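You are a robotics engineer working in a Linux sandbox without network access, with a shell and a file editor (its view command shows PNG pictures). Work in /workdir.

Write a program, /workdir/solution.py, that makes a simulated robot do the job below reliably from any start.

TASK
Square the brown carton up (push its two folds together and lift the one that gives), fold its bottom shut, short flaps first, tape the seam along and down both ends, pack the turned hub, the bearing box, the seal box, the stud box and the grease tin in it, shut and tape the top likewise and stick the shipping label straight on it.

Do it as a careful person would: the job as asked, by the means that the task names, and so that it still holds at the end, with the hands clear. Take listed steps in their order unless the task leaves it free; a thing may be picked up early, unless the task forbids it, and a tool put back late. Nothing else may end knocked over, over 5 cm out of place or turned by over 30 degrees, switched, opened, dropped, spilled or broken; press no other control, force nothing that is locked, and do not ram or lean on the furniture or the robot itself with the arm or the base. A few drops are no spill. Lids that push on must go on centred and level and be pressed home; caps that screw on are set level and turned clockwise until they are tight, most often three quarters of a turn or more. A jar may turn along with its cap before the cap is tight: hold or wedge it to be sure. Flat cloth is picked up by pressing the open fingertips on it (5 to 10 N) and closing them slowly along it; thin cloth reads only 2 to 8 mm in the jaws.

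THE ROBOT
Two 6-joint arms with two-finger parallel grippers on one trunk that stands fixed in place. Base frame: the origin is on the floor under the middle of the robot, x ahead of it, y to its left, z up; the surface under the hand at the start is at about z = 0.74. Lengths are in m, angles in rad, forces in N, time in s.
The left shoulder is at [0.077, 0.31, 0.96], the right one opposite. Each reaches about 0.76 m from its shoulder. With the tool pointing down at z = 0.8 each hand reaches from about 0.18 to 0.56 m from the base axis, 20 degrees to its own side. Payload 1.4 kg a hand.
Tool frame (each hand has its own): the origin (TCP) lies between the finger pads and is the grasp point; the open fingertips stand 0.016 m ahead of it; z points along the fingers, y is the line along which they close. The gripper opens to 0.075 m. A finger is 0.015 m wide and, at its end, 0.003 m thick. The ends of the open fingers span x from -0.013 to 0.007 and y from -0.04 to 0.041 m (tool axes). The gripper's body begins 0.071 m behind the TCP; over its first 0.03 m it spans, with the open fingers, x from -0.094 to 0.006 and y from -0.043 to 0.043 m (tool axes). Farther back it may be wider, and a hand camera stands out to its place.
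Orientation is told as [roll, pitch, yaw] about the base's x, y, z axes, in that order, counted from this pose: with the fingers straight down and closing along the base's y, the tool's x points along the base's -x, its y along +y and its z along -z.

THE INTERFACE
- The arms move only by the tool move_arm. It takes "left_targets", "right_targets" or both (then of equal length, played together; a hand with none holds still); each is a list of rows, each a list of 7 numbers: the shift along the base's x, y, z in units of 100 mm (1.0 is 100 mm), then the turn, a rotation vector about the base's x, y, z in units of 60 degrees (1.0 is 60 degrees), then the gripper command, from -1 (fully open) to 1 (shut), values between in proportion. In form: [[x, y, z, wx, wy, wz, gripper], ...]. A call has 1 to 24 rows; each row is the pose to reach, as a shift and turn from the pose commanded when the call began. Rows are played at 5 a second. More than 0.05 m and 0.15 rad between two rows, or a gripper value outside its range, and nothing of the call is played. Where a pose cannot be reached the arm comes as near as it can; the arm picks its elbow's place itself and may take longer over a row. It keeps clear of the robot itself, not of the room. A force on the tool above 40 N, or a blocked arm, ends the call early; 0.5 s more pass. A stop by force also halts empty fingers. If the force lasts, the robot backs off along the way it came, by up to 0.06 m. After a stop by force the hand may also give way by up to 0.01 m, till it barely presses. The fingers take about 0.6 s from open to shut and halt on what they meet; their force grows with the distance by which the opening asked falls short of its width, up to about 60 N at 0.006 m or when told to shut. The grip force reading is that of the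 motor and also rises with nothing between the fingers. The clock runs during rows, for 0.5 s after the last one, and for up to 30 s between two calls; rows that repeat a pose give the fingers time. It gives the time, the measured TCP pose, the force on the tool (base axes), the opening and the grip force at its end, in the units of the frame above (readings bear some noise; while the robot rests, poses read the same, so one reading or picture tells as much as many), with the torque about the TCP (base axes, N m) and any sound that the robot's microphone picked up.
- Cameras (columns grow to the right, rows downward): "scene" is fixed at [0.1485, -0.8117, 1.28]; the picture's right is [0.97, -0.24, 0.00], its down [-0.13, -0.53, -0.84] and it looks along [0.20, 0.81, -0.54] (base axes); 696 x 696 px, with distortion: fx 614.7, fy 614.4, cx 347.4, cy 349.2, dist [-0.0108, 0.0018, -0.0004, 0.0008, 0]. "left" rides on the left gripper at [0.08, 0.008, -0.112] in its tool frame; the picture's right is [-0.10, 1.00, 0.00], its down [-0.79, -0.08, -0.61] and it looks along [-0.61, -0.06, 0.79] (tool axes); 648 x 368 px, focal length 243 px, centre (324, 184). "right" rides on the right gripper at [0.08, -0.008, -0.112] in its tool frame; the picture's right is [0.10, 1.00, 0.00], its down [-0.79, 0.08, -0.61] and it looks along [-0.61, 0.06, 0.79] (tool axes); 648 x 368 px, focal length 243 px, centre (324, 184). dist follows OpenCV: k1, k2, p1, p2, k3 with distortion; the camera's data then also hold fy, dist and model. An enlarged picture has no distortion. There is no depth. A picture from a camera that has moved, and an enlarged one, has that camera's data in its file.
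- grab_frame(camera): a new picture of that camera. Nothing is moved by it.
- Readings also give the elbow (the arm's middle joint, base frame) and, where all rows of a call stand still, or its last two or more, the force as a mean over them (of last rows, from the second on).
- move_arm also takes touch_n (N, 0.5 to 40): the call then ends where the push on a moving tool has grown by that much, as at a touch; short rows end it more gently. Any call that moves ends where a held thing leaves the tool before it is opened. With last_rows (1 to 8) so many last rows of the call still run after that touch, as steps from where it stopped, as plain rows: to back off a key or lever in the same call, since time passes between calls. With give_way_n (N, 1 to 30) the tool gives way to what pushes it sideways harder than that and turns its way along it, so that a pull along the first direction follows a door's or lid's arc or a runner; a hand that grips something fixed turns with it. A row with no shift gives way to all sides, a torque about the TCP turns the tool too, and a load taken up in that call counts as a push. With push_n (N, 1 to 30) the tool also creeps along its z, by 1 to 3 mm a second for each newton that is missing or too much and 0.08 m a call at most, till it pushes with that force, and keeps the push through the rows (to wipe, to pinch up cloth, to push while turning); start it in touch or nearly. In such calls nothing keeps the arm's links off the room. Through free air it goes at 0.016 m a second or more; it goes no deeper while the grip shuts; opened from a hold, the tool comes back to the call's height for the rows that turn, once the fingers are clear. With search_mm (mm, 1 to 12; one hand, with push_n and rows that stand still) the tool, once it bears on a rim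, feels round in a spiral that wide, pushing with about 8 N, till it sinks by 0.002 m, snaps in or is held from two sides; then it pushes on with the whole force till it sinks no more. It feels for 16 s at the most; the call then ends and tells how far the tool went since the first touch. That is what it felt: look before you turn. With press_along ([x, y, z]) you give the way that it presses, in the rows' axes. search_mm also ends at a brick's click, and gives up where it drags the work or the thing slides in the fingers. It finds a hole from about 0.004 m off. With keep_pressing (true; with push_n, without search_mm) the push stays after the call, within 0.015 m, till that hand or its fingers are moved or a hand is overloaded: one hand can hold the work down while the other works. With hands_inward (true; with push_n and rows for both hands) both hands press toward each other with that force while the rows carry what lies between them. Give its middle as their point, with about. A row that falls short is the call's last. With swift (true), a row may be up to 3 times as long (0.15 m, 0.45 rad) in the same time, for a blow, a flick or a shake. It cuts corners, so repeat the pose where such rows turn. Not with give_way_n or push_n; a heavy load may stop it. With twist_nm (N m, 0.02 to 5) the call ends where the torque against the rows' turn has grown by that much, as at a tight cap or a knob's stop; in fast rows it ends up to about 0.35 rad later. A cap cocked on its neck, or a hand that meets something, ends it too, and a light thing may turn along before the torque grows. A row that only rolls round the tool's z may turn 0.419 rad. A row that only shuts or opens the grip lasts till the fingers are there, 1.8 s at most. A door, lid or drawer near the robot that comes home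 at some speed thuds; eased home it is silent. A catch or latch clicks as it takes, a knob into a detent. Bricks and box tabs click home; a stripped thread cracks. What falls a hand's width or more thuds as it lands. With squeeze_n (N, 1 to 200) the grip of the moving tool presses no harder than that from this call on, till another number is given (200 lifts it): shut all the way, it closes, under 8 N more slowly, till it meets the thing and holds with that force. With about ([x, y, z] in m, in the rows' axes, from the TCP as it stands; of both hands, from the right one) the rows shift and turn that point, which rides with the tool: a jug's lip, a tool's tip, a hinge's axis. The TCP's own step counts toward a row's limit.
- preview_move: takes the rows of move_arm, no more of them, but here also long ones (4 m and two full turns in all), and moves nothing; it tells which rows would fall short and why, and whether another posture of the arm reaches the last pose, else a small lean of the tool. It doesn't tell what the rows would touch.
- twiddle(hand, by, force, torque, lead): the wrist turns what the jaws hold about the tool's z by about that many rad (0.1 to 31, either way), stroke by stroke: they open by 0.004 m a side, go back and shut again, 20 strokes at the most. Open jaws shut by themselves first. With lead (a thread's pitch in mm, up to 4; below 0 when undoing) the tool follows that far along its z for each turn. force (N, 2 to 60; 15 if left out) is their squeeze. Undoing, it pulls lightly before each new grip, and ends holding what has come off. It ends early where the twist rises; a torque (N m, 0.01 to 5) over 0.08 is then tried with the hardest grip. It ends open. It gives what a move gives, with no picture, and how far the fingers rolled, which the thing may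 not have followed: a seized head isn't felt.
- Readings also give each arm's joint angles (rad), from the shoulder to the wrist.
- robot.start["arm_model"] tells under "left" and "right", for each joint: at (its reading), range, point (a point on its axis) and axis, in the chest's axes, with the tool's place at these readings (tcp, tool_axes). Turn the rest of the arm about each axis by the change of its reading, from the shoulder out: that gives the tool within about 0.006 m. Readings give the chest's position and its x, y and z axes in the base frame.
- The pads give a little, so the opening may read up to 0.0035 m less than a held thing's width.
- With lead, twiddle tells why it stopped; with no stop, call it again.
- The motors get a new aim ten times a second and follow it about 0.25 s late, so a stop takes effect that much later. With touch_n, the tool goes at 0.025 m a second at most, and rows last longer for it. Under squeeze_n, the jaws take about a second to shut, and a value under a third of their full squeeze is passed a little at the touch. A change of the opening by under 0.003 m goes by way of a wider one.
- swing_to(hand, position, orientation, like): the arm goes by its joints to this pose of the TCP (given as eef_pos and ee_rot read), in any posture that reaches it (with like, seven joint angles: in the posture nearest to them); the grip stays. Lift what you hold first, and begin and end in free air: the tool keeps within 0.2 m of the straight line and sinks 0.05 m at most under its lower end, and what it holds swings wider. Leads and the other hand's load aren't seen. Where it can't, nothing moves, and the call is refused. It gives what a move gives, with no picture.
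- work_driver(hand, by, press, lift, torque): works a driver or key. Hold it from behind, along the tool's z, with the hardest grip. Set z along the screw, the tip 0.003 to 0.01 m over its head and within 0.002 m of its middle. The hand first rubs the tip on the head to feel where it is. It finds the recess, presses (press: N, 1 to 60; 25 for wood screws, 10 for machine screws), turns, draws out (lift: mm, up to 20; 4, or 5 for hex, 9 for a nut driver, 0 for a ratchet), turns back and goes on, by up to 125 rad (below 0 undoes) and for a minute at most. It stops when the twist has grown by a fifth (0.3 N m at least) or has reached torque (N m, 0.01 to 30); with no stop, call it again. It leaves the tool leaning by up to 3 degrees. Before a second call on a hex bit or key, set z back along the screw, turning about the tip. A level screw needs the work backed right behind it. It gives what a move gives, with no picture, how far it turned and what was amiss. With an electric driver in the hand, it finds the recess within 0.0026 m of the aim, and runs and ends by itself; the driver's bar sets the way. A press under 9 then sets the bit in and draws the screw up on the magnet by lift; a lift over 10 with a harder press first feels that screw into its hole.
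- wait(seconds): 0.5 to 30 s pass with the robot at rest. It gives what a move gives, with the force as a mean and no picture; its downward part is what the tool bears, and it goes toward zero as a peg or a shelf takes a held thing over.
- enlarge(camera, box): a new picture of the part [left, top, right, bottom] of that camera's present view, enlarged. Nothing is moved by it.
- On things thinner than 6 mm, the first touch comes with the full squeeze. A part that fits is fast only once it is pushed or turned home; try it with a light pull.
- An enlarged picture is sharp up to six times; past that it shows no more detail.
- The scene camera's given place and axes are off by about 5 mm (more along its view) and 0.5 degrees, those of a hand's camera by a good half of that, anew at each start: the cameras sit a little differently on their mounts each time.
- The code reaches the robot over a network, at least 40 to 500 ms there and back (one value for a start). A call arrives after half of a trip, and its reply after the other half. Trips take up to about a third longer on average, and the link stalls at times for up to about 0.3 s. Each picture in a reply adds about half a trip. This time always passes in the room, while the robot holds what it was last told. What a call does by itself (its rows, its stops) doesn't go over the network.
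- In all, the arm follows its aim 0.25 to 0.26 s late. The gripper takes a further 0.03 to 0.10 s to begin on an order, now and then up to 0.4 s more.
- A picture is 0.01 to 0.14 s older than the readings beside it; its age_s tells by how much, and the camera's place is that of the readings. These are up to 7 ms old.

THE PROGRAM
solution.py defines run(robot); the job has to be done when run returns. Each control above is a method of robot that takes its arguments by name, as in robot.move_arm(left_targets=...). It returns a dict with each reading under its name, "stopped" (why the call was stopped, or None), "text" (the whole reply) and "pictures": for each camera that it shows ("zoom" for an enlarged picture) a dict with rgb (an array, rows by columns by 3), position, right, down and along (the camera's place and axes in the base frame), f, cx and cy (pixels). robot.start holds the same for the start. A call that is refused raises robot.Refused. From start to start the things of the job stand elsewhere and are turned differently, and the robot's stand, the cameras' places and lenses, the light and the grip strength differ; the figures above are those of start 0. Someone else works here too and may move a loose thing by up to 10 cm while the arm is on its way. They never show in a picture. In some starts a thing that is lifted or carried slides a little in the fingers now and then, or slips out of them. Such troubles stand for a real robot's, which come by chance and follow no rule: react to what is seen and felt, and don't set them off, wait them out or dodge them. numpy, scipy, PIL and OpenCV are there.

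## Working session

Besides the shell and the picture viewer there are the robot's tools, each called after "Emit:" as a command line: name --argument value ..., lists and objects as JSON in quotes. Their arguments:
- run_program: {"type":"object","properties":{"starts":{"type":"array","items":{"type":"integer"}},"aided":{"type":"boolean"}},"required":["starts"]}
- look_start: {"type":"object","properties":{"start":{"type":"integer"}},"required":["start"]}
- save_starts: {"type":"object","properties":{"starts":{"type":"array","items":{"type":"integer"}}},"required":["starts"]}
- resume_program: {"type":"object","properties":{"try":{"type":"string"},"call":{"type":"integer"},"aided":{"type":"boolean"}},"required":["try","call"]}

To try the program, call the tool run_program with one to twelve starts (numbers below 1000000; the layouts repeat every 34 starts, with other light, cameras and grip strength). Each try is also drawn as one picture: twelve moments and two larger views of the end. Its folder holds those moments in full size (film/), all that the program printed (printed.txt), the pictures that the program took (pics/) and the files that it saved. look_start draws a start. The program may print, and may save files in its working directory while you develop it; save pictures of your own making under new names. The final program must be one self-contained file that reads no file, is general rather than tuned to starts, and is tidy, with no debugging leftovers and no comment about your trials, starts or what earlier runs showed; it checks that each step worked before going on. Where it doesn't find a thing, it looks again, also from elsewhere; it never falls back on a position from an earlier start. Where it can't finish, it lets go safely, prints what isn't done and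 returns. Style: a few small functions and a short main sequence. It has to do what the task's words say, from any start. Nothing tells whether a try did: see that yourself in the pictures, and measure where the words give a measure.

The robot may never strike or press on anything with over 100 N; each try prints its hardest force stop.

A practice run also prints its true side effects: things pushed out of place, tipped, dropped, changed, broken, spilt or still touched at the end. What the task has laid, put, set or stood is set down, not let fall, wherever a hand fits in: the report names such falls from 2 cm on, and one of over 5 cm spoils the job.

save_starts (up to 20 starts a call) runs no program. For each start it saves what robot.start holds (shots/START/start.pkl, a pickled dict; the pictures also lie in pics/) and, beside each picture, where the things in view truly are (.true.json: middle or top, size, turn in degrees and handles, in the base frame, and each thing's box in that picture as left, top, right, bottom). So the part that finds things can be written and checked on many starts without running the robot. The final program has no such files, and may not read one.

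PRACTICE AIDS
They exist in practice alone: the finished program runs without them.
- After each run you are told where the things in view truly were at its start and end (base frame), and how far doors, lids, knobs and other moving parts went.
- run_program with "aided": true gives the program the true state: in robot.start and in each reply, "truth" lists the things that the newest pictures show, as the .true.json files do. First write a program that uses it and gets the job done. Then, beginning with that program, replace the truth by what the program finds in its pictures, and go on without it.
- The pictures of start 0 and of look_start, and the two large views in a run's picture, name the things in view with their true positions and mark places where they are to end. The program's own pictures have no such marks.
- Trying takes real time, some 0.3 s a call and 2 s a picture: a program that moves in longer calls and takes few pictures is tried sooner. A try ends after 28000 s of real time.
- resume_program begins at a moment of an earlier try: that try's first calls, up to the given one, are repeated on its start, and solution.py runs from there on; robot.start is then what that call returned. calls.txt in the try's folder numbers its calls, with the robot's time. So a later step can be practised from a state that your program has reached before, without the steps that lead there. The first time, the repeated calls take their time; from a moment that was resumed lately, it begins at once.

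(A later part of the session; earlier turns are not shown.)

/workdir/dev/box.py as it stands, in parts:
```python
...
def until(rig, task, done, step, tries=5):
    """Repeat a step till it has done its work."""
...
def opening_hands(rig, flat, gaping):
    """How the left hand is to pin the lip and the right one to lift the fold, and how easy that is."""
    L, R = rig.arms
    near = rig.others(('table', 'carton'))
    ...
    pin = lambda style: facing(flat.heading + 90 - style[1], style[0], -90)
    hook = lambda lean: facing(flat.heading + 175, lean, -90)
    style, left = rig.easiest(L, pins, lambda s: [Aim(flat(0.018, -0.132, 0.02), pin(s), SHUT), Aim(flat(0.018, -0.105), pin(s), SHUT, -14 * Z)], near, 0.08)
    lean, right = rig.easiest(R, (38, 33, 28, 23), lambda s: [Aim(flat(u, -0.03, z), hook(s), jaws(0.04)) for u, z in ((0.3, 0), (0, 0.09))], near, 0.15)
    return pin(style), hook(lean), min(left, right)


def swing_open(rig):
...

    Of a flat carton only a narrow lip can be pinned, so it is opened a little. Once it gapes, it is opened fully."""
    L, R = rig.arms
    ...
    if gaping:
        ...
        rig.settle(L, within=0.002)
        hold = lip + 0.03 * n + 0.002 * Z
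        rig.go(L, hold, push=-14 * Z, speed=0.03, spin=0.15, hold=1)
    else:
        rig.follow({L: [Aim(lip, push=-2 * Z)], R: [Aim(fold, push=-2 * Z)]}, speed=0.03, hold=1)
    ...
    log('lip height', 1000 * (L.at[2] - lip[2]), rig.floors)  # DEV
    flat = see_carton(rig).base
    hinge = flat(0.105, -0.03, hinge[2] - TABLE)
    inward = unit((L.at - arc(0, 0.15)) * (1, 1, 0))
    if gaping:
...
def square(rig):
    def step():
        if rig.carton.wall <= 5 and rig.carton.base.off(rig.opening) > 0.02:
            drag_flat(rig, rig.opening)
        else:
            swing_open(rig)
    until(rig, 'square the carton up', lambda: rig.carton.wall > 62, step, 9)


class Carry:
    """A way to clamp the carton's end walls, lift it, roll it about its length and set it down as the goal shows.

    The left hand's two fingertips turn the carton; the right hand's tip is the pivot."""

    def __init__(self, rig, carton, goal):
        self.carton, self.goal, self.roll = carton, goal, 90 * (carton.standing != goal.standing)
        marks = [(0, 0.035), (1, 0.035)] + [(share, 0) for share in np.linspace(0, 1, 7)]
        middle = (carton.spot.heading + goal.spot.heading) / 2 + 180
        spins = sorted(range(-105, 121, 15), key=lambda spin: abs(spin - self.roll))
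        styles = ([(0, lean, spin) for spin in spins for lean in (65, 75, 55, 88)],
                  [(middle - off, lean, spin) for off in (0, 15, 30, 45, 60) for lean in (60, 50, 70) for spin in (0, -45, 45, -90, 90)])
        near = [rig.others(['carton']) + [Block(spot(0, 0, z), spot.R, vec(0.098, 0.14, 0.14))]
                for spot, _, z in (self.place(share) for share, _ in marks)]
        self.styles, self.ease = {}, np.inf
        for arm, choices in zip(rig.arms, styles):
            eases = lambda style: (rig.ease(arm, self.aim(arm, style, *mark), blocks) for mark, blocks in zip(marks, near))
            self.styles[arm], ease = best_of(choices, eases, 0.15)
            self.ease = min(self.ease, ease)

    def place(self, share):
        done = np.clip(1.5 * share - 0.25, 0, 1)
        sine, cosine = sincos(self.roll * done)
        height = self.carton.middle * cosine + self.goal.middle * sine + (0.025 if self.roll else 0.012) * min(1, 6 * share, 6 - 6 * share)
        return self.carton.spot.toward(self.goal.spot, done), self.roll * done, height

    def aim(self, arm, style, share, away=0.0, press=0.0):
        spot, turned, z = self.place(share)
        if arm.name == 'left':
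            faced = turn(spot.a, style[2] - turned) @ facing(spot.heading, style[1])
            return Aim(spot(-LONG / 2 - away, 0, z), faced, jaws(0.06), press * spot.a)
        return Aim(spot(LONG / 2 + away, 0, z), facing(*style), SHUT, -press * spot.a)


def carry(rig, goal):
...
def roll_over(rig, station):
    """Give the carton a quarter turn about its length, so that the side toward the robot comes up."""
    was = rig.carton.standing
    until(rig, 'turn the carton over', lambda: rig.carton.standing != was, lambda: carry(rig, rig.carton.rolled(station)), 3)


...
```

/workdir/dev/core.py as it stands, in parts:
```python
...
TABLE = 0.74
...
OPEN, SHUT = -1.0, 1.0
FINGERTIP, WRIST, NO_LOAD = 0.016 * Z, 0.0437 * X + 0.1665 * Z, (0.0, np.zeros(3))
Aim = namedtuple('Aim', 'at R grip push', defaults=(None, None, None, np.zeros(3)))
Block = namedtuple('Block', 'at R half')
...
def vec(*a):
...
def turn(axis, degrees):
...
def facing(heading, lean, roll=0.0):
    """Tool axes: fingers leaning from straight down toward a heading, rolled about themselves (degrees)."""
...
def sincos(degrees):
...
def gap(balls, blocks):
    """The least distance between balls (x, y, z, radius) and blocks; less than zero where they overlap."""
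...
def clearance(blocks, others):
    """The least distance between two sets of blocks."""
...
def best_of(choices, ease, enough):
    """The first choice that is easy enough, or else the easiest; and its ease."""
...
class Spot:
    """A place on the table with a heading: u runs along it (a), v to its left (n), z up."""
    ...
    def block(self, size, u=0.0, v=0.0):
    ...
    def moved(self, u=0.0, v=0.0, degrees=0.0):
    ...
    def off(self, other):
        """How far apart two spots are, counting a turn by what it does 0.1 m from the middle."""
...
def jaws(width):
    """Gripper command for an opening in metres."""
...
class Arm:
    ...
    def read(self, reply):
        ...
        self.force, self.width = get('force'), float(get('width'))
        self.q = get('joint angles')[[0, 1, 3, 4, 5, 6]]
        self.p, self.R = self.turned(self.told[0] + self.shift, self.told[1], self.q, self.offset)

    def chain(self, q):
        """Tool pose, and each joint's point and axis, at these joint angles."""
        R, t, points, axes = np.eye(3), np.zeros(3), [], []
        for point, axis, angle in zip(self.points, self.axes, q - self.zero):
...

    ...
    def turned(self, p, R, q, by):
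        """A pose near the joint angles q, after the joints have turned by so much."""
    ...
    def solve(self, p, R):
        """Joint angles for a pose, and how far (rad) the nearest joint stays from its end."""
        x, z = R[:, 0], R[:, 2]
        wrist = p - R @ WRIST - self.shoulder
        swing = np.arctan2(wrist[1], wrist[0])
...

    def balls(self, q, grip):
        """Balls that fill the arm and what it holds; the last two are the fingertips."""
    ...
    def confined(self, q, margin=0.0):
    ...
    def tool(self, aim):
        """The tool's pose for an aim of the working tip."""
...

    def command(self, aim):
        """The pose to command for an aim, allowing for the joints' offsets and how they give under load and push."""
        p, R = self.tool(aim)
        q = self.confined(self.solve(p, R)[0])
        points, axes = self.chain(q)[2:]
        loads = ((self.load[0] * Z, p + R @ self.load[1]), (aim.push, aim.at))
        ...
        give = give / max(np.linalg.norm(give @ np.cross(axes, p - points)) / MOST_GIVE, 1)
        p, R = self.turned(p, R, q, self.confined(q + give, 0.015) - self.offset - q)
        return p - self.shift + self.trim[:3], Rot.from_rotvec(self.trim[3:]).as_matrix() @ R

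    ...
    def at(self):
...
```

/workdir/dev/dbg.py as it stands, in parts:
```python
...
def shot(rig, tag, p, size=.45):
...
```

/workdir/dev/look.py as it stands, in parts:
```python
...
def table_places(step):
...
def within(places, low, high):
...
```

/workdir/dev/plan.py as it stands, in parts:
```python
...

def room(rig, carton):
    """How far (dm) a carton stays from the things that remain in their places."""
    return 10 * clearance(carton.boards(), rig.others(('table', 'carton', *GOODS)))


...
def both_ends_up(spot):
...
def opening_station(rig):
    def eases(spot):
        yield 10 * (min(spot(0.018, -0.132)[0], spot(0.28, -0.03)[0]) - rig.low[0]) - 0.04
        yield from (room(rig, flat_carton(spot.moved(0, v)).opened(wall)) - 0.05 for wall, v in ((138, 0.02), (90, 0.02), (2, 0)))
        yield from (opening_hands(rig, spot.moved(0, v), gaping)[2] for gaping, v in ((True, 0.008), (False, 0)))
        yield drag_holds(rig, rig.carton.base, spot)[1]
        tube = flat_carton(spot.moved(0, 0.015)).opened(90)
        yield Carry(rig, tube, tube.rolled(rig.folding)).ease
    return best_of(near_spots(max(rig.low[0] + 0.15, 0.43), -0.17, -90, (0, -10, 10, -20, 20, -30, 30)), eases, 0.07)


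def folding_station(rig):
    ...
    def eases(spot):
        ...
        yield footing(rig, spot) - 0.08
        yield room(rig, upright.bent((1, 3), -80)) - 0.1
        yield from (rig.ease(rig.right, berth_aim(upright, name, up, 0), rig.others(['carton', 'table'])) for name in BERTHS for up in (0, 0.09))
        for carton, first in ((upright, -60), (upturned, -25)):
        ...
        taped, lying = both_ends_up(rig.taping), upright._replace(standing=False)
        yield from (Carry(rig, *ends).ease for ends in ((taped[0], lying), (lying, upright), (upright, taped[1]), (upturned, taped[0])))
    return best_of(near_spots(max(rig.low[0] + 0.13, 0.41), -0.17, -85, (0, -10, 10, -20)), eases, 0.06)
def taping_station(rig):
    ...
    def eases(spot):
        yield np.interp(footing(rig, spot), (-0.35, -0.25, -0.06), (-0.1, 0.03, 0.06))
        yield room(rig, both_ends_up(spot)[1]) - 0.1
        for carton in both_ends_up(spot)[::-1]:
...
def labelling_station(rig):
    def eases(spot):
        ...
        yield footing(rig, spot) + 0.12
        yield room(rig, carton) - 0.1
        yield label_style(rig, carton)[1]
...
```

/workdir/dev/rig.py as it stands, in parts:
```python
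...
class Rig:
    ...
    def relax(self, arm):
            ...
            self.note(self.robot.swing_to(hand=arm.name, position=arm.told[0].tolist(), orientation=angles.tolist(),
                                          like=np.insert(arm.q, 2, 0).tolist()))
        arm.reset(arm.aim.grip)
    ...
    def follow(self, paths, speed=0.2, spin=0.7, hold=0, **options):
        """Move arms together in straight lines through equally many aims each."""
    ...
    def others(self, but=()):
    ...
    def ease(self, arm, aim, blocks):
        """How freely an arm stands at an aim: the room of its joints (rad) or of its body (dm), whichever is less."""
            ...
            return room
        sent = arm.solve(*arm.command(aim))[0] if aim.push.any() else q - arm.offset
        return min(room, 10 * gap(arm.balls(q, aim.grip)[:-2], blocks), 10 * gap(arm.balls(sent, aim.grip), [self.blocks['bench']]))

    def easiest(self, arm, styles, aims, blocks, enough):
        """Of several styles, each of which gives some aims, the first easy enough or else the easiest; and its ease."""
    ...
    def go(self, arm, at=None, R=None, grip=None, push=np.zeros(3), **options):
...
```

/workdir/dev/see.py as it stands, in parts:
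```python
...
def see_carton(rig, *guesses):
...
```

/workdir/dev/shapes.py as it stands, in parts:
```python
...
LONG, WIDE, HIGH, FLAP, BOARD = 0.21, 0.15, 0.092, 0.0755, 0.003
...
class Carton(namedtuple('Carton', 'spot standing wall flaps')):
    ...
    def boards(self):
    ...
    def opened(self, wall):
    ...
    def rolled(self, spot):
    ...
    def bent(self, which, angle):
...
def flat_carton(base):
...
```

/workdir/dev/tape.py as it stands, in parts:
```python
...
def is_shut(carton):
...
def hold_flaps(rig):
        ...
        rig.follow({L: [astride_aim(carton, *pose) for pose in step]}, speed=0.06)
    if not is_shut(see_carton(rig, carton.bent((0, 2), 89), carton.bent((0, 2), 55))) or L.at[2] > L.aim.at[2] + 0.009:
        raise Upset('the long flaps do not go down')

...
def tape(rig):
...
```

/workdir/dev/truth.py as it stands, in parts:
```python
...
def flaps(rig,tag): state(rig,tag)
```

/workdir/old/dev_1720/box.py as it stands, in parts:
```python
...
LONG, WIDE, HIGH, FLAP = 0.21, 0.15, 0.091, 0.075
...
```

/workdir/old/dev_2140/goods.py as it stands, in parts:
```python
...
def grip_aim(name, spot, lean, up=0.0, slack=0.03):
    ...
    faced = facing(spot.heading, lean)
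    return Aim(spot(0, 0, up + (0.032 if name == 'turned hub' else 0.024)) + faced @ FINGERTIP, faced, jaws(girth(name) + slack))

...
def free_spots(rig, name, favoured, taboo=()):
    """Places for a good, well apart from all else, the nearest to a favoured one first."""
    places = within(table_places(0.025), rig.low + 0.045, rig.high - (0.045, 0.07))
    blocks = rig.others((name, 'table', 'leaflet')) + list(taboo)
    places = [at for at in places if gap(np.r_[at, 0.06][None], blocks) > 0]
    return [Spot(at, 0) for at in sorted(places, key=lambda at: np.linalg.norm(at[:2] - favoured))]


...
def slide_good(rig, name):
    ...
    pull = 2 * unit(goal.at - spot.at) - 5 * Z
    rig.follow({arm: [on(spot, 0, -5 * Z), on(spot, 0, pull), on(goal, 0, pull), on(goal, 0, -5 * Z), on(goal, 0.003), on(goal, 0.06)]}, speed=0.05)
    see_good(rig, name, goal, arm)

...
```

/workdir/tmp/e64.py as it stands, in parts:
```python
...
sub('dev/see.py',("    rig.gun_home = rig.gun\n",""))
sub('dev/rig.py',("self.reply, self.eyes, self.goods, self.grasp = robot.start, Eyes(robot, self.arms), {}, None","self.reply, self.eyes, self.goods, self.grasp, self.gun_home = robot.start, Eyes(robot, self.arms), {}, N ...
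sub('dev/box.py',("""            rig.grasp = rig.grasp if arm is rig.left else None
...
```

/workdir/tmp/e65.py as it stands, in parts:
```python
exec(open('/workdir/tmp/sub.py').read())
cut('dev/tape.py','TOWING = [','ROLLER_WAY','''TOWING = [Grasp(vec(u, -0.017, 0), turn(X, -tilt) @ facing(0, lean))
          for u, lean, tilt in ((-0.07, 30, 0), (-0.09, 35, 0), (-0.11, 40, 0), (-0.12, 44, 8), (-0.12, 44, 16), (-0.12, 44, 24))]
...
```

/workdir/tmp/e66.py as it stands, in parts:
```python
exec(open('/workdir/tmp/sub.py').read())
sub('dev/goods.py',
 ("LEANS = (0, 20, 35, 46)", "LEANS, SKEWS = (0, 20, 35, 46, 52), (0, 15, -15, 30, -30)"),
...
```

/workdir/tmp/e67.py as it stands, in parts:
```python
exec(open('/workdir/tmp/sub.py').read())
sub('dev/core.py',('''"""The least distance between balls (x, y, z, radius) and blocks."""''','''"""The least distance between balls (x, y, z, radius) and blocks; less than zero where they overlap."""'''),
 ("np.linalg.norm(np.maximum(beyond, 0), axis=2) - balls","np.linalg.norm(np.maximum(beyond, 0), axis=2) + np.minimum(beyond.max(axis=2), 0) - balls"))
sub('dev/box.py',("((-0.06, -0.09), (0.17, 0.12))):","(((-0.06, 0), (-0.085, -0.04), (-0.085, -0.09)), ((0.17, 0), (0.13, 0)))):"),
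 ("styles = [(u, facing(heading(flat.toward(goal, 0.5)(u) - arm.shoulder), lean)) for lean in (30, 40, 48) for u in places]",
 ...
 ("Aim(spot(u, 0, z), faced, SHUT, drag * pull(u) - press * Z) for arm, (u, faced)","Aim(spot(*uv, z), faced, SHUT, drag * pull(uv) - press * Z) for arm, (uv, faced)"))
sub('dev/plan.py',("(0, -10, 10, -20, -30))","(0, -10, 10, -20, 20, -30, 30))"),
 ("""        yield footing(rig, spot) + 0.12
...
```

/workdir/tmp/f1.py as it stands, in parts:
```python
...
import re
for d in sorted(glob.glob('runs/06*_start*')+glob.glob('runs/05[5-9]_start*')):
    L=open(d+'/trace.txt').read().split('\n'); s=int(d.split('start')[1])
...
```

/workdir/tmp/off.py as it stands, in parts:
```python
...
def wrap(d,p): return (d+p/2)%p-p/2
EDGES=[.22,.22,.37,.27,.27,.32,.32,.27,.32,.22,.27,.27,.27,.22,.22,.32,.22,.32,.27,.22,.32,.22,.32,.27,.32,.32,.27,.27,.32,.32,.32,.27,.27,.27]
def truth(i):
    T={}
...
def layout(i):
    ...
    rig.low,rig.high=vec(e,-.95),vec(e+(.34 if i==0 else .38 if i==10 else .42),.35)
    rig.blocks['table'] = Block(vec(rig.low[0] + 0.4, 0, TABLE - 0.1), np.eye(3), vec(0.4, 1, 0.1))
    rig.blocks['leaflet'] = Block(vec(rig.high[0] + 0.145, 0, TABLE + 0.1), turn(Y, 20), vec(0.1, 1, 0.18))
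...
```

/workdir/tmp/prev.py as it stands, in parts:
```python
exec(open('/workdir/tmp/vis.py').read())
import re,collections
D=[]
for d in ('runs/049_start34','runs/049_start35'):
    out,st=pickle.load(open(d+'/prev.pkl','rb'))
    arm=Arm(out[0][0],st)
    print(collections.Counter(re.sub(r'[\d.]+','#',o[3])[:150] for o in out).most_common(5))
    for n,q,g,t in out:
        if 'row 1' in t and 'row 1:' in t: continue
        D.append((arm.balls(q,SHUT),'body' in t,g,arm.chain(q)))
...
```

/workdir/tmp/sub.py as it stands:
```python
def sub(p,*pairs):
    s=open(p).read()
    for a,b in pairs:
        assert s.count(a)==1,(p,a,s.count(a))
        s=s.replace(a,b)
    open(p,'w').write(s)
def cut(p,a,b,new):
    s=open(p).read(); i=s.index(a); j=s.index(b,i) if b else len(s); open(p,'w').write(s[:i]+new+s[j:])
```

```bash
cd /workdir; d=runs/063_start146; grep -E "^(table|plan|move|# |note)" $d/trace.txt | cut -c1-110 | head -40
```

```text
# red tape 0.629,-0.707,-10 
# shipping 0.651,-0.043,-99 err 8,-3,-0
table [ 0.318 -0.95 ] [0.706 0.3  ]
# stud box 0.463,0.140,124 err 1,-1,-0
# seal box 0.647,0.096,-0 err 5,-5,-0
# bearing  0.515,-0.008,3 err 4,-4,-0
# grease t 0.411,0.015,-4 err 3,-3,0
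# turned h 0.435,-0.132,-10 err 4,-4,-0
# red tape 0.629,-0.707,-10 err 3,-11,0
# red tape 0.424,-0.701,20 err 2,-11,-1
plan 0.47,-0.07,-100 e0.07 | 0.45,-0.17,-75 e0.06 | 0.46,-0.18,-42 e0.06 |
move left grease tin 0 0.1
# grease t 0.407,0.016,-6 err -1,-2,0
# grease t 0.373,0.224,-7 err -3,2,0
move left turned hub 35 0.1
# turned h 0.437,-0.131,-8 err 6,-3,-0
# turned h 0.530,0.200,-8 err 6,4,0
move left stud box 35 0.08
# stud box 0.466,0.138,122 err 4,-3,-2
# stud box 0.628,0.197,-3 err 8,4,0
move left bearing box 52 -3.73
move slide left bearing box [0.515 0.042 0.74 ] 25.0 0.07
# bearing  0.516,-0.006,3 err 5,-2,0
# bearing  0.522,0.032,4 err 6,-1,1
move left bearing box 52 -3.73
move slide left bearing box [0.522 0.082 0.74 ] 25.0 0.07
# bearing  0.521,0.031,4 err 5,-2,1
# bearing  0.527,0.073,4 err 6,-1,-0
move left bearing box 52 -3.73
move slide left bearing box [0.527 0.123 0.74 ] 25.0 0.07
# bearing  0.527,0.072,4 err 6,-2,-0
# bearing  0.535,0.114,4 err 6,0,0
move left bearing box 52 -3.73
move slide left bearing box [0.485 0.114 0.74 ] 25.0 0.07
# bearing  0.534,0.112,5 err 5,-2,1
# bearing  0.499,0.111,4 err 6,-1,0
move left bearing box 52 -3.73
move slide left bearing box [0.455 0.136 0.74 ] 25.0 0.07
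# bearing  0.499,0.113,4 err 6,1,0
# bearing  0.470,0.129,4 err 6,-1,0
```

```bash
cd /workdir; cat > tmp/e1.py <<'E'
exec(open('/workdir/tmp/sub.py').read())
sub('dev/core.py',
("""        self.q = get('joint angles')[[0, 1, 3, 4, 5, 6]]
        self.p, self.R = self.turned(self.told[0] + self.shift, self.told[1], self.q, self.offset)
""","""        self.readings = get('joint angles')[[0, 1, 3, 4, 5, 6]]
        self.q = self.readings + self.offset
        self.p, self.R = self.turned(self.told[0] + self.shift, self.told[1], self.readings, self.offset)
"""),
("R, t, points, axes = np.eye(3), np.zeros(3), [], []","R, t, points, axes = np.eye(3), self.shift, [], []"),
("wrist = p - R @ WRIST - self.shoulder","wrist = p - R @ WRIST - self.shoulder - self.shift"),
('''    def command(self, aim):
        """The pose to command for an aim, allowing for the joints' offsets and how they give under load and push."""
        p, R = self.tool(aim)
        q = self.confined(self.solve(p, R)[0])
        points, axes''','''    def bias(self, aim, q):
        """How far from the angles q of an aim the joints must be sent, for their offsets and their give under load and push."""
        p, R = self.tool(aim)
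        points, axes'''),
("""        p, R = self.turned(p, R, q, self.confined(q + give, 0.015) - self.offset - q)
""",'''        return self.confined(q + give, 0.015) - self.offset - q

    def command(self, aim):
        """The pose to command for an aim."""
        q = self.confined(self.solve(*self.tool(aim))[0])
        p, R = self.turned(*self.tool(aim), q, self.bias(aim, q))
'''))
sub('dev/rig.py',
("like=np.insert(arm.q, 2, 0)","like=np.insert(arm.readings, 2, 0)"),
("""        sent = arm.solve(*arm.command(aim))[0] if aim.push.any() else q - arm.offset
        return min(room, 10 * gap(arm.balls(q, aim.grip)[:-2], blocks), 10 * gap(arm.balls(sent, aim.grip), [self.blocks['bench']]))
""","""        sent = arm.balls(q + arm.bias(aim, q) if aim.push.any() else q - arm.offset, aim.grip) - np.r_[arm.shift, 0]
        return min(room, 10 * gap(arm.balls(q, aim.grip)[:-2], blocks), 10 * gap(sent, [self.blocks['bench']]))
"""))
sub('dev/tape.py',
("""    if not is_shut(see_carton(rig, carton.bent((0, 2), 89), carton.bent((0, 2), 55))) or L.at[2] > L.aim.at[2] + 0.009:
""","""    carton = see_carton(rig, carton.bent((0, 2), 89), carton.bent((0, 2), 55))
    if min(carton.flaps[[0, 2]]) < 55 or L.at[2] > L.aim.at[2] + 0.009:
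"""))
sub('dev/goods.py',("(0.032 if name == 'turned hub'","(0.0345 if name == 'turned hub'"))
cut('dev/box.py','class Carry:','    def place(self, share):','''class Carry:
    """A way to clamp the carton's end walls, lift it, roll it about its length and set it down as the goal shows.

    The left hand's two fingertips turn the carton; the right hand's tip is the pivot. One that stays lying is only slid."""

    def __init__(self, rig, carton, goal):
        self.carton, self.goal, self.roll = carton, goal, 90 * (carton.standing != goal.standing)
        self.lift = 0.025 if self.roll else 0.012 * goal.standing
        marks = [(0, 0.035), (1, 0.035)] + [(share, 0) for share in np.linspace(0, 1, 7)]
        middle = (carton.spot.heading + goal.spot.heading) / 2
        spins = sorted(range(-105, 121, 15), key=lambda spin: abs(spin - self.roll))
        pivots = lambda way, side: [(way + side * off, lean, spin) for off in (0, 15, 30, 45, 60) for lean in (60, 50, 70) for spin in (0, -45, 45, -90, 90)]
        styles = ([(0, lean, spin) for spin in spins for lean in (65, 75, 55, 88)] if self.lift else pivots(middle, 1), pivots(middle + 180, -1))
        near = [rig.others(['carton']) + [Block(spot(0, 0, z), spot.R, vec(0.098, 0.14, 0.14))]
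                for spot, _, z in (self.place(share) for share, _ in marks)]
        self.styles, self.ease = {}, np.inf
        for arm, choices in zip(rig.arms, styles):
            eases = lambda style: (rig.ease(arm, self.aim(arm, style, *mark), blocks) for mark, blocks in zip(marks, near))
            self.styles[arm], ease = best_of(choices, eases, 0.15)
            self.ease = min(self.ease, ease)

''')
sub('dev/box.py',
("self.goal.middle * sine + (0.025 if self.roll else 0.012) * min(","self.goal.middle * sine + self.lift * min("),
("""        if arm.name == 'left':
            faced = turn(spot.a, style[2] - turned) @ facing(spot.heading, style[1])
            return Aim(spot(-LONG / 2 - away, 0, z), faced, jaws(0.06), press * spot.a)
        return Aim(spot(LONG / 2 + away, 0, z), facing(*style), SHUT, -press * spot.a)
""","""        end = -1 if arm.name == 'left' else 1
        aim = Aim(spot(end * (LONG / 2 + away), 0, z), facing(*style), SHUT, -end * press * spot.a)
        if end < 0 < self.lift:
            return aim._replace(R=turn(spot.a, style[2] - turned) @ facing(spot.heading, style[1]), grip=jaws(0.06))
        return aim
"""),
("""    was = rig.carton.standing
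    until(rig, 'turn the carton over', lambda: rig.carton.standing != was, lambda: carry(rig, rig.carton.rolled(station)), 3)
""","""    def step():
        goal = rig.carton.rolled(station)
        cramped = rig.carton.spot.off(station) > 0.03 and Carry(rig, rig.carton, goal).ease < 0.04
        carry(rig, rig.carton._replace(spot=station) if cramped else goal)
    was = rig.carton.standing
    until(rig, 'turn the carton over', lambda: rig.carton.standing != was, step, 4)
"""))
sub('dev/plan.py',
("""def room(rig, carton):
    \"\"\"How far (dm) a carton stays from the things that remain in their places.\"\"\"
    return 10 * clearance(carton.boards(), rig.others(""","""def room(rig, blocks):
    \"\"\"How far (dm) some blocks stay from the things that remain in their places.\"\"\"
    return 10 * clearance(blocks, rig.others("""),
("""        yield from (room(rig, flat_carton(spot.moved(0, v)).opened(wall)) - 0.05 for wall, v in ((138, 0.02), (90, 0.02), (2, 0)))
""","""        yield room(rig, [spot.block((0.45, 0.255, 0.15), 0.032, 0.006)]) - 0.03
"""),
("""        tube = flat_carton(spot.moved(0, 0.015)).opened(90)
        yield Carry(rig, tube, tube.rolled(rig.folding)).ease
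""","""        tube = flat_carton(spot.moved(0, 0.015)).opened(90)
        yield Carry(rig, tube, tube._replace(spot=rig.folding)).ease
"""),
("room(rig, upright.bent((1, 3), -80)) - 0.1\n","room(rig, upright.bent((1, 3), -80).boards()) - 0.1\n        yield room(rig, upturned._replace(standing=False).boards()) - 0.05\n"),
("((taped[0], lying), (lying, upright),","((lying, upturned), (taped[0], lying), (lying, upright),"),
("room(rig, both_ends_up(spot)[1]) - 0.1","room(rig, both_ends_up(spot)[1].boards()) - 0.1"),
("room(rig, carton) - 0.1","room(rig, carton.boards()) - 0.1"))
E
python3 tmp/e1.py; sed -i 's/EDGES=\[.22,.22,.37,.27,/EDGES=[.22,.22,.37,.32,/' tmp/off.py; OMP_NUM_THREADS=1 python3 tmp/p2.py
```

```text
0 .22 .41,-.17,-90 e.05 | .41,-.17,-85 e.06 | .40,-.20,-50 e.04 | 2s
1 .22 .43,-.19,-110 e.07 | .41,-.17,-75 e.06 | .46,-.18,-42 e.06 | 3s
2 .37 .52,-.23,-110 e.05 | .50,-.17,-75 e.06 | .47,-.18,-42 e-.01 | lab .49,-.14,-42 e.04 12s
3 .32 .47,-.21,-110 e.07 | .45,-.17,-75 e.06 | .46,-.18,-42 e.06 | 2s
4 .27 .45,-.31,-120 e.06 | .39,-.17,-75 e.06 | .44,-.22,-42 e.06 | 4s
5 .32 .47,-.17,-110 e.07 | .45,-.17,-75 e.06 | .46,-.18,-42 e.06 | 2s
6 .32 .51,-.29,-120 e.03 | .45,-.17,-75 e.06 | .46,-.18,-42 e.06 | 2s
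7 .27 .43,-.17,-90 e.07 | .41,-.17,-75 e.06 | .46,-.18,-42 e.06 | 3s
8 .32 .47,-.23,-110 e.07 | .45,-.17,-75 e.06 | .46,-.18,-42 e.06 | 2s
9 .22 .43,-.23,-100 e.07 | .41,-.17,-75 e.06 | .46,-.18,-42 e.06 | 3s
10 .27 .43,-.17,-90 e.07 | .41,-.17,-75 e.06 | .46,-.18,-42 e.06 | 3s
11 .27 .43,-.17,-90 e.07 | .41,-.17,-75 e.06 | .46,-.18,-42 e.06 | 3s
12 .27 .41,-.17,-80 e.07 | .41,-.17,-75 e.06 | .46,-.18,-42 e.06 | 3s
13 .22 .43,-.17,-90 e.07 | .41,-.17,-75 e.06 | .46,-.18,-42 e.06 | 3s
14 .22 .43,-.17,-90 e.07 | .41,-.17,-75 e.06 | .46,-.18,-42 e.06 | 3s
15 .32 .47,-.17,-100 e.07 | .45,-.17,-75 e.06 | .46,-.18,-42 e.06 | 2s
16 .22 .41,-.29,-120 e.07 | .41,-.17,-75 e.06 | .46,-.18,-42 e.06 | 6s
17 .32 .47,-.17,-90 e.07 | .45,-.17,-75 e.06 | .46,-.18,-42 e.06 | 2s
18 .27 .43,-.17,-80 e.07 | .41,-.17,-75 e.06 | .46,-.18,-42 e.06 | 3s
19 .22 .43,-.21,-90 e.07 | .39,-.17,-75 e.06 | .46,-.18,-42 e.06 | 5s
20 .32 .47,-.25,-110 e.05 | .45,-.19,-75 e.06 | .46,-.18,-42 e.06 | 5s
21 .22 .41,-.27,-120 e.07 | .37,-.27,-95 e.05 | .44,-.18,-42 e.06 | 31s
22 .32 .45,-.31,-110 e-.05 | .45,-.17,-75 e.06 | .46,-.18,-42 e.06 | 3s
23 .27 .43,-.17,-110 e.07 | .41,-.17,-75 e.06 | .46,-.18,-42 e.06 | 3s
24 .32 .51,-.29,-120 e.00 | .45,-.23,-75 e.03 | .46,-.18,-42 e.06 | 14s
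25 .32 .47,-.17,-90 e.07 | .45,-.17,-75 e.06 | .46,-.18,-42 e.06 | 1s
26 .27 .43,-.17,-90 e.07 | .41,-.17,-75 e.06 | .46,-.18,-42 e.06 | 3s
27 .27 .43,-.17,-80 e.07 | .41,-.17,-75 e.06 | .46,-.18,-42 e.06 | 2s
28 .32 .47,-.17,-110 e.07 | .45,-.17,-75 e.06 | .46,-.18,-42 e.06 | 2s
29 .32 .47,-.17,-90 e.07 | .45,-.17,-75 e.06 | .46,-.18,-42 e.06 | 1s
30 .32 .47,-.17,-90 e.07 | .45,-.17,-75 e.06 | .46,-.18,-42 e.06 | 1s
31 .27 .43,-.17,-90 e.07 | .41,-.17,-75 e.06 | .46,-.18,-42 e.06 | 3s
32 .27 .43,-.23,-100 e.07 | .41,-.17,-75 e.06 | .46,-.18,-42 e.06 | 3s
33 .27 .43,-.17,-90 e.07 | .41,-.17,-75 e.06 | .46,-.18,-42 e.06 | 2s
```

```bash
cd /workdir; cat > tmp/f2.py <<'E'
import glob,re,collections,numpy as np,pickle
D=collections.defaultdict(list)
for d in sorted(glob.glob('runs/0[4-6]*_start*')):
    try: t=open(d+'/trace.txt').read()
    except: continue
    m=re.findall(r'^table \[(.*)\] \[(.*)\]',t,re.M)
    if m: D[int(d.split('start')[1])%34].append([float(x) for x in (m[-1][0]+' '+m[-1][1]).split()])
for i in range(34): print(i,[(v[0],v[2],v[3]) for v in D[i]][-3:],end='; ' if i%2==0 else '\n')
E
python3 tmp/f2.py; ls runs/047_start40/ | head; cat tmp/rv.py
```

```text
0 [(0.218, 0.558, 0.45), (0.222, 0.558, 0.45), (0.222, 0.562, 0.45)]; 1 []
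2 [(0.366, 0.814, 0.4), (0.366, 0.814, 0.4), (0.366, 0.822, 0.41)]; 3 [(0.322, 0.682, 0.35)]
4 [(0.274, 0.714, 0.3), (0.27, 0.71, 0.3), (0.27, 0.714, 0.3)]; 5 []
6 [(0.318, 0.622, 0.34)]; 7 [(0.27, 0.702, 0.45), (0.274, 0.706, 0.45), (0.274, 0.706, 0.45)]
8 [(0.318, 0.814, 0.4)]; 9 []
10 [(0.31, 0.702, 0.3), (0.318, 0.706, 0.3)]; 11 []
12 [(0.27, 0.714, 0.35)]; 13 []
14 []; 15 []
16 []; 17 [(0.358, 0.83, 0.45), (0.358, 0.834, 0.45)]
18 []; 19 []
20 []; 21 [(0.218, 0.626, 0.41), (0.218, 0.642, 0.41)]
22 [(0.318, 0.762, 0.31), (0.318, 0.766, 0.3)]; 23 []
24 [(0.322, 0.814, 0.35), (0.318, 0.81, 0.35)]; 25 [(0.27, 0.762, 0.45), (0.27, 0.762, 0.45), (0.266, 0.758, 0.45)]
26 []; 27 []
28 [(0.318, 0.758, 0.41), (0.318, 0.758, 0.41)]; 29 []
30 []; 31 []
32 []; 33 []
calls.txt
film
film.png
pics
printed.txt
solution.py
survey.pkl
trace.txt
exec(open('/workdir/tmp/vis.py').read())
log=lambda *a:print(*a)
def records(d):
    out=[]; f=open(d+'/views.pkl','rb')
    while True:
        try: out.append(pickle.load(f))
        except EOFError: return out
def rebuild(d,nums):
    class Rb: start=pickle.load(open(d+'/start.pkl','rb'))
    rig=Rig(Rb); views=[]
    for name,pic,holder,reply,errors,held,c,T in records(d):
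        if int(name.split('_')[0]) not in nums: continue
        rig.eyes.errors=0*errors; rig.eyes.learn(errors,[]); rig.note(reply)
        for a,h in zip(rig.arms,held): a.held=h
        pic=dict(pic,rgb=cv2.imread('%s/pics/%s.png'%(d,name))[:,:,::-1].copy())
        views.append(rig.eyes.view(pic,{'left':rig.left,'right':rig.right}.get(holder)))
        carton=c and Carton(Spot(c[0],c[1]),*c[2:])
    return rig,views,carton,T
```

```bash
cd /workdir; cat > tmp/e1.py <<'E'
exec(open('/workdir/tmp/sub.py').read())
sub('tmp/off.py',
("def truth(i):","""import re,collections
KNOWN={}
for _d in sorted(glob.glob('/workdir/runs/0[5-9]*_start*')):
    try: _m=re.findall(r'^table \\[(.*)\\] \\[(.*)\\]',open(_d+'/trace.txt').read(),re.M)
    except OSError: continue
    if _m: KNOWN[int(_d.split('start')[1])%34]=[float(x) for x in (_m[-1][0]+' '+_m[-1][1]).split()]
for _i,_v in KNOWN.items(): EDGES[_i]=_v[0]
def truth(i):"""),
("    rig.blocks['table'] =","    if i in KNOWN: rig.high=vec(*KNOWN[i][2:])\n    rig.blocks['table'] ="))
sub('dev/goods.py',
("""    places = within(table_places(0.025), rig.low + 0.045, rig.high - (0.045, 0.07))
    blocks = rig.others((name, 'table', 'leaflet')) + list(taboo)
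    places = [at for at in places if gap(np.r_[at, 0.06][None], blocks) > 0]
    return [Spot(at, 0) for at in sorted(places, key=lambda at: np.linalg.norm(at[:2] - favoured))]
""","""    places = within(table_places(0.02), rig.low + 0.042, rig.high - (0.045, 0.05))
    blocks = rig.others((name, 'table', 'leaflet'))
    places = [at for at in places if gap(np.r_[at, 0.058][None], blocks) > 0 and (not taboo or gap(np.r_[at, 0.046][None], taboo) > 0)]
    return [Spot(at, 0) for at in sorted(places, key=lambda at: np.linalg.norm(at[:2] - favoured))]
"""))
E
python3 tmp/e1.py;  OMP_NUM_THREADS=1 python3 tmp/p2.py 0 2 3 4 6 7 8 10 12 17 21 22 24 25 28;  OMP_NUM_THREADS=1 python3 tmp/g4.py | cut -c1-230
```

```text
0 .22 .41,-.17,-90 e.05 | .41,-.17,-85 e.06 | .40,-.20,-50 e.04 | 3s
2 .37 .52,-.23,-110 e.05 | .50,-.17,-75 e-.03 | .47,-.20,-42 e-.01 | lab .49,-.14,-42 e.04 29s
3 .32 .47,-.21,-110 e.07 | .45,-.17,-75 e.06 | .46,-.18,-42 e.06 | 2s
4 .27 .45,-.31,-120 e.06 | .39,-.17,-75 e.06 | .44,-.22,-42 e.06 | 5s
6 .32 .45,-.25,-100 e-.07 | .45,-.17,-75 e.06 | .44,-.14,-42 e.05 | lab .46,-.18,-42 e.06 4s
7 .27 .43,-.17,-90 e.07 | .41,-.17,-75 e.06 | .46,-.18,-42 e.06 | 3s
8 .32 .47,-.23,-100 e.07 | .45,-.17,-75 e.06 | .46,-.18,-42 e.06 | 2s
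10 .32 .47,-.27,-110 e.06 | .45,-.17,-75 e.06 | .46,-.18,-42 e.06 | 3s
12 .27 .41,-.17,-80 e.07 | .41,-.17,-75 e.06 | .46,-.18,-42 e.06 | 3s
17 .36 .51,-.17,-110 e.07 | .49,-.17,-75 e.06 | .48,-.16,-42 e-.00 | lab .50,-.10,-42 e.06 6s
21 .22 .41,-.27,-120 e.07 | .37,-.27,-95 e.05 | .44,-.18,-42 e.06 | 33s
22 .32 .49,-.33,-120 e-.03 | .45,-.17,-75 e.06 | .46,-.18,-42 e.06 | 3s
24 .32 .51,-.29,-120 e.01 | .45,-.23,-75 e.03 | .46,-.18,-42 e.06 | 15s
25 .27 .43,-.17,-90 e.07 | .41,-.17,-75 e.06 | .46,-.18,-42 e.06 | 3s
28 .32 .47,-.17,-110 e.07 | .45,-.17,-75 e.06 | .46,-.18,-42 e.06 | 2s
0 0.22 tuL0>37,18 | 0s | tuL0>35,4 stL0s0>29,4 grL0>29,4 0s
1 0.22 stL0s0>37,22 | 0s | stL0s0>29,2 grL0>29,2 0s
2 0.37 beL20s0>43,28 stSLIDEl l24 e0.07>54,7 stL52s0>41,10 | 0s | tuL35>41,2 tuR35>41,-37 beL35s0>51,6 seR52s-15>41,-37 grR35>41,-37 2s
3 0.32 grL0>37,18 tuL0>37,8 stL52s0>53,28 | 0s | beL0s0>39,4 seL35s0>39,4 stL35s0>37,4 grL0>37,4 0s
4 0.27 seL0s0>35,20 beL0s0>35,10 tuL20>45,20 stSLIDEr l25 e0.04>61,-15 stR46s-30>35,0 stL0s0>45,10 | 1s | tuR46>31,-37 stL0s0>35,6 grL20>31,4 1s
5 0.32 beL0s0>37,24 seL0s0>47,26 stL20s0>55,20 | 0s | beL0s0>39,4 seL0s0>39,4 stL35s0>37,4 grL0>37,4 0s
6 0.32 stL0s0>37,22 tuL0>45,28 beR20s0>39,2 beL0s0>55,22 | 0s | tuL0>41,4 tuR35>37,-37 beL0s0>47,8 stL0s0>37,4 grL0>37,4 1s
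7 0.27 beL0s0>39,12 stL0s0>43,28 | 0s | tuL0>34,4 stL0s0>34,4 grL0>35,4 0s
8 0.32 tuL0>37,16 grL20>49,22 | 0s | tuL0>37,4 beL20s0>39,6 seL20s0>39,6 stL0s0>37,4 grL0>37,4 0s
9 0.22 beL0s0>27,20 tuL0>45,28 | 0s | tuL0>29,2 seL0s0>29,2 stL0s0>29,2 0s
10 0.32 grL0>37,20 tuL35>37,10 beL20s0>47,24 | 0s | beL0s0>39,4 seL35s0>39,4 stL0s0>37,4 grL0>37,4 0s
11 0.27 beL35s0>63,28 | 0s | tuL0>35,4 beL35s0>35,4 stL35s0>34,4 grL0>35,4 0s
12 0.27 tuL0>41,26 beL0s0>31,12 stL35s0>51,20 | 0s | tuL0>31,2 stL0s0>34,4 grL0>35,4 0s
13 0.22 beL0s0>27,20 | 0s | tuL0>29,2 seL0s0>29,2 stL0s0>29,2 grL0>29,2 0s
14 0.22 beL0s0>39,16 stL20s0>43,26 | 0s | tuL0>29,2 stL0s0>29,2 grL0>29,2 0s
15 0.32 stL35s0>65,22 beL0s0>51,14 | 0s | tuL0>37,4 beL0s0>39,4 seL20s0>39,6 stL35s0>37,4 grL0>37,4 0s
16 0.22 stL0s0>35,12 | 0s | seL20s0>29,4 grL0>29,2 0s
17 0.36 beL0s0>41,20 stL20s0>41,30 | 0s | tuL52>43,4 tuR20>43,-39 beL0s0>43,4 seL0s0>43,4 stL0s0>41,4 stR20s0>41,-39 grL0>43,4 2s
18 0.27 beL20s0>35,24 seL35s0>43,18 stL20s0>45,28 | 0s | tuL0>34,4 beL0s0>34,4 seL0s0>34,4 stL0s0>34,4 grL0>35,4 0s
19 0.22 stL52s0>35,20 tuL46>35,12 | 0s | stL0s0>27,2 grL0>27,2 0s
20 0.32 beL0s0>37,14 grL0>37,28 stL35s-30>47,12 | 0s | tuL35>39,2 seL0s0>39,2 stL0s0>39,2 grL0>39,2 0s
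21 0.22 beL0s0>35,26 tuL0>43,32 | 0s | tuL0>27,2 beL0s0>27,2 stL0s0>29,2 grL0>29,2 0s
22 0.32 beL0s0>37,20 stL20s0>47,20 tuL0>49,12 | 0s | tuR35>37,-37 stL0s0>37,4 grL46>37,4 1s
23 0.27 beL0s0>31,14 | 0s | tuL0>35,4 stL0s0>34,4 grL0>35,4 0s
24 0.32 beL20s0>37,20 stL35s30>43,28 | 0s | tuL0>39,-1 stL0s0>39,2 grL0>39,2 0s
25 0.27 grL0>35,26 stL0s0>45,16 | 0s | tuL0>34,4 beL46s0>34,4 stL0s0>34,4 grL0>34,4 0s
26 0.27 | 0s | tuL0>39,6 seL0s0>34,4 stL35s0>34,4 grL0>35,4 1s
27 0.27 beL0s0>37,22 seL0s0>34,10 tuL0>47,24 | 0s | tuL0>45,6 tuR20>31,-37 beL20s0>45,6 stL0s0>34,4 grL0>35,4 1s
28 0.32 grL0>37,16 stR46s-30>39,2 stL0s0>37,34 beR46s15>39,2 beL0s0>51,24 | 1s | tuL0>37,4 beL0s0>39,4 seL0s0>39,4 stL0s0>37,4 grL0>37,4 0s
29 0.32 stL35s0>59,26 | 0s | tuR35>37,-37 seL0s0>39,4 stL35s0>37,4 grL0>37,4 0s
30 0.32 | 0s | tuL0>37,18 tuR35>37,-37 seL0s0>39,4 stL0s0>37,4 grL0>37,4 1s
31 0.27 tuR35>31,16 | 0s | seL0s0>34,4 stL0s0>34,4 grL0>35,4 0s
32 0.27 seL0s0>39,28 | 0s | tuL20>35,4 seL0s0>34,4 stL0s0>34,4 grL0>35,4 0s
33 0.27 beL0s0>31,20 | 0s | tuL0>34,4 stL0s0>34,4 grL0>35,4 0s
```

```bash
cd /workdir; OMP_NUM_THREADS=1 python3 tmp/p4.py 2 6 22 24 17; grep -h "^plan" runs/063_start138/trace.txt runs/062_start108/trace.txt runs/063_start160/trace.txt
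```

```text
2 .37 .47,-.20,-42 0:-.01 28:-.01 | .50,-.17,-75 18:-.03 21:-.03 | .52,-.23,-110 2:.05 20s
6 .32 .44,-.14,-42 9:.05 | .45,-.17,-75  | .45,-.25,-100 0:-.07 1:-.07 2:.04 3:.05 4s
22 .32 .46,-.18,-42  | .45,-.17,-75  | .49,-.33,-120 0:.00 1:-.03 3s
24 .32 .46,-.18,-42  | .45,-.23,-75 21:.03 | .51,-.29,-120 1:.01 5:.03 16s
17 .36 .48,-.16,-42 28:-.00 | .49,-.17,-75  | .51,-.17,-110  5s
plan 0.52,-0.21,-100 e-0.06 | 0.50,-0.17,-75 e-0.02 | 0.47,-0.20,-42 e-0.01 |
plan 0.45,-0.13,-80 e-0.01 | 0.45,-0.17,-75 e0.06 | 0.44,-0.20,-42 e0.04 |
plan 0.47,-0.29,-110 e-0.04 | 0.45,-0.17,-75 e0.06 | 0.46,-0.18,-42 e0.06 |
```

View /workdir/shots/6/pics/000_scene.png

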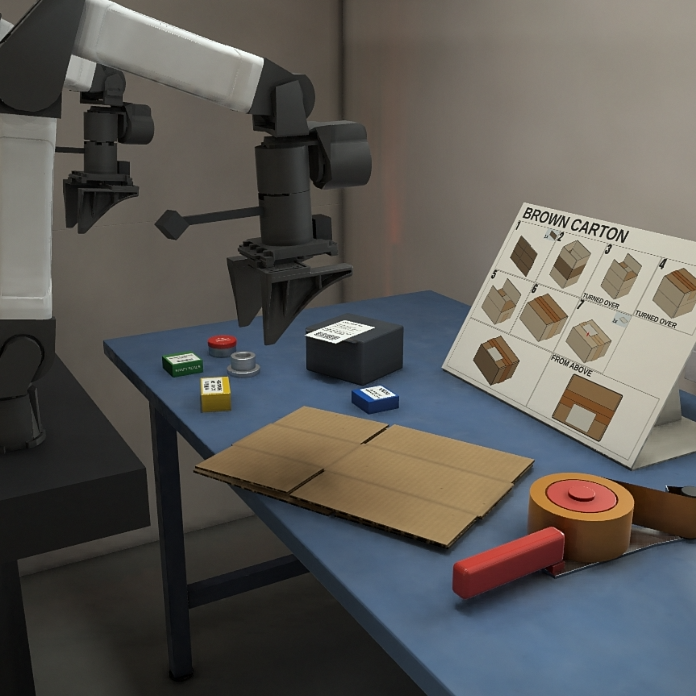

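```bash
cd /workdir; cat > tmp/f3.py <<'E'
exec(open('tmp/off.py').read())
for d in sorted(glob.glob('runs/06*_start*')):
    t=open(d+'/trace.txt').read()
    if '===== stand' not in t: continue
    part=t.split('===== square')[1].split('===== stand')[0]
    if 'hook' not in part: continue
    part=part[part.index('hook'):]
    B=[]
    for m in re.finditer(r'^## \d+ ([\d.]+),([-\d.]+),([-\d]+) w(\d+).*?err ([-\d]+),([-\d]+)',part,re.M):
        x,y,h,w,eu,ev=map(float,m.groups()); s=Spot((x,y),h).moved(-WIDE/2*sincos(w)[1]-eu/1000,-ev/1000); B.append((s,w))
    print(d[5:],' | '.join('%d,%d,%d w%d'%(*((s.at-B[0][0].at)@B[0][0].R*1000)[:2],s.heading-B[0][0].heading,w) for s,w in B[1:]))
E
python3 tmp/f3.py | cut -c1-200
```

```text
060_start68 1,12,-3 w11 | 1,12,-3 w11 | 4,22,-3 w8 | 4,22,-3 w76
060_start75 1,12,-3 w11 | 1,12,-3 w11 | 4,26,-6 w8 | 4,24,-5 w75
060_start85 4,14,-2 w10 | 3,14,-2 w10 | 5,21,-4 w6 | 3,23,-4 w74
060_start93 3,13,-2 w10 | 4,14,-2 w10 | 6,26,-4 w10 | -62,30,-2 w24 | -62,30,-2 w24 | -65,36,-4 w19 | -61,39,-6 w81
062_start102 2,12,-3 w10 | 2,12,-3 w10 | 7,29,-3 w6 | 5,29,-3 w75
062_start104 4,17,-3 w11 | 4,17,-3 w11 | 8,31,-6 w6 | 20,37,-10 w78
062_start108 4,11,-3 w2 | 3,10,-2 w10 | 3,10,-2 w10 | 9,27,-6 w7 | 8,25,-3 w72
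062_start119 3,15,-2 w10 | 3,15,-2 w10 | 5,26,-5 w6 | 4,26,-5 w76
063_start138 3,18,-3 w11 | 3,18,-3 w11 | 7,34,-7 w6 | 7,33,-6 w75
063_start139 2,13,-2 w11 | 2,12,-1 w11 | 7,26,-4 w8 | 5,26,-4 w78
063_start140 3,15,-2 w12 | 2,13,-2 w11 | 5,23,-4 w7 | 3,24,-3 w72
063_start144 3,16,-1 w11 | 3,16,-1 w12 | 4,27,-3 w10 | 2,27,-3 w91
063_start157 1,9,-2 w2 | 1,9,-2 w3 | 2,7,-1 w2 | 1,7,-1 w3 | 3,5,-1 w2 | 3,4,-1 w2 | 5,19,-3 w2 | 5,17,-3 w11 | 5,18,-3 w10 | 7,30,-6 w6 | 5,31,-6 w73
063_start158 4,11,-2 w11 | 4,9,-1 w11 | 3,10,-1 w9 | 4,10,-1 w9 | 5,16,-3 w7 | 5,16,-3 w8 | 8,26,-6 w5 | 6,26,-5 w103
063_start160 1,14,-1 w11 | 2,14,-1 w11 | 5,24,-3 w9 | 3,25,-3 w79
```

```bash
cd /workdir; cat > tmp/e1.py <<'E'
exec(open('/workdir/tmp/sub.py').read())
sub('dev/box.py',
("""    style, left = rig.easiest(L, pins, lambda s: [Aim(flat(0.018, -0.132, 0.02), pin(s), SHUT), Aim(flat(0.018, -0.105), pin(s), SHUT, -14 * Z)], near, 0.08)
""","""    pinning = lambda style: [Aim(flat(0.018, -0.132, 0.02), pin(style), SHUT)] + [
        Aim(flat(0.018, v), pin(style), SHUT, -14 * Z) for v in (-0.105, -0.143)[:1 + gaping]]
    style, left = rig.easiest(L, pins, pinning, near, 0.08)
"""),
("""        hold = lip + 0.03 * n + 0.002 * Z
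        rig.go(L, hold, push=-14 * Z, speed=0.03, spin=0.15, hold=1)
""","""        deep = lip + 0.03 * n + 0.002 * Z
        hold = deep - np.clip((deep - rig.opening(0.018, -0.128)) @ n, 0, 0.045) * n
        rig.follow({L: [Aim(deep, push=-7 * Z), Aim(hold, push=-7 * Z - 1.5 * n), Aim(hold, push=-14 * Z)]}, speed=0.03, spin=0.15, hold=1)
        lip = lip + hold - deep
"""),
("""Once it gapes, it is opened fully.""","""Once it gapes, it is drawn back
    to its station by the flap and opened fully."""),
("""    flat = see_carton(rig).base
    hinge = flat(0.105, -0.03, hinge[2] - TABLE)
""","""    flat = see_carton(rig, rig.carton._replace(spot=rig.carton.spot.moved(0, (L.at - flat(0, -0.114)) @ n))).base
    hinge = flat(0.105, -0.03, hinge[2] - TABLE)
"""))
sub('dev/plan.py',
("""        yield 10 * (min(spot(0.018, -0.132)[0], spot(0.28, -0.03)[0]) - rig.low[0]) - 0.04
        yield room(rig, [spot.block((0.45, 0.255, 0.15), 0.032, 0.006)]) - 0.03
        yield from (opening_hands(rig, spot.moved(0, v), gaping)[2] for gaping, v in ((True, 0.008), (False, 0)))
""","""        yield 30 * (min(spot(0.018, -0.132)[0], spot(0.28, -0.045)[0]) - rig.low[0]) - 0.2
        yield room(rig, [spot.block((0.36, 0.27, 0.08), 0.076, 0.015), spot.block((0.45, 0.245, 0.15), 0.032, -0.014)])
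        yield from (opening_hands(rig, spot.moved(0, v), gaping)[2] for gaping, v in ((True, 0.013), (False, 0)))
"""),
("tube = flat_carton(spot.moved(0, 0.015)).opened(90)","tube = flat_carton(spot.moved(0, -0.014)).opened(90)"),
("(0, -10, 10, -20, 20, -30, 30)), eases, 0.07)","(0, -10, 10, -20, 20, -30)), eases, 0.07)"))
sub('dev/goods.py',
("""    rig.follow({arm: [on(spot, 0, -5 * Z), on(spot, 0, pull), on(goal, 0, pull), on(goal, 0, -5 * Z), on(goal, 0.003), on(goal, 0.06)]}, speed=0.05)
""","""    rig.follow({arm: [on(spot, 0, -5 * Z)]}, speed=0.05, hold=1)
    rig.follow({arm: [on(spot, 0, pull), on(goal, 0, pull)]}, speed=0.05, hold=1)
    shot(rig, 'slid', goal.at, .25)  # DEV
    rig.follow({arm: [on(goal, 0, -5 * Z), on(goal, 0.003), on(goal, 0.06)]}, speed=0.05)
"""))
E
python3 tmp/e1.py;  OMP_NUM_THREADS=1 python3 tmp/p4.py 0 2 4 6 8 16 21 22 24 20 | cut -c1-170
```

```text
0 .22 .40,-.20,-50 9:.04 24:.04 | .41,-.17,-85  | .43,-.17,-90 1:-.15 2:-.08 5s
2 .37 .47,-.20,-42 0:-.01 28:-.01 | .50,-.17,-75 18:-.03 21:-.03 | .52,-.23,-110 2:.04 20s
4 .27 .44,-.22,-42  | .39,-.17,-75  | .47,-.31,-120 1:-.10 2:.01 6s
6 .32 .44,-.14,-42 9:.05 | .45,-.17,-75  | .47,-.25,-100 1:-.09 2:-.04 3:.02 4s
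8 .32 .46,-.18,-42  | .45,-.17,-75  | .47,-.23,-100  3s
16 .22 .46,-.18,-42  | .41,-.17,-75  | .43,-.29,-120 4:.06 10s
21 .22 .44,-.18,-42  | .37,-.27,-95 19:.05 | .43,-.29,-120  35s
22 .32 .46,-.18,-42  | .45,-.17,-75  | .47,-.31,-110 1:-.06 2:-.05 3:.04 3s
24 .32 .46,-.18,-42  | .45,-.23,-75 21:.03 | .51,-.29,-120 1:.04 15s
20 .32 .46,-.18,-42  | .45,-.19,-75  | .51,-.27,-120  5s
```

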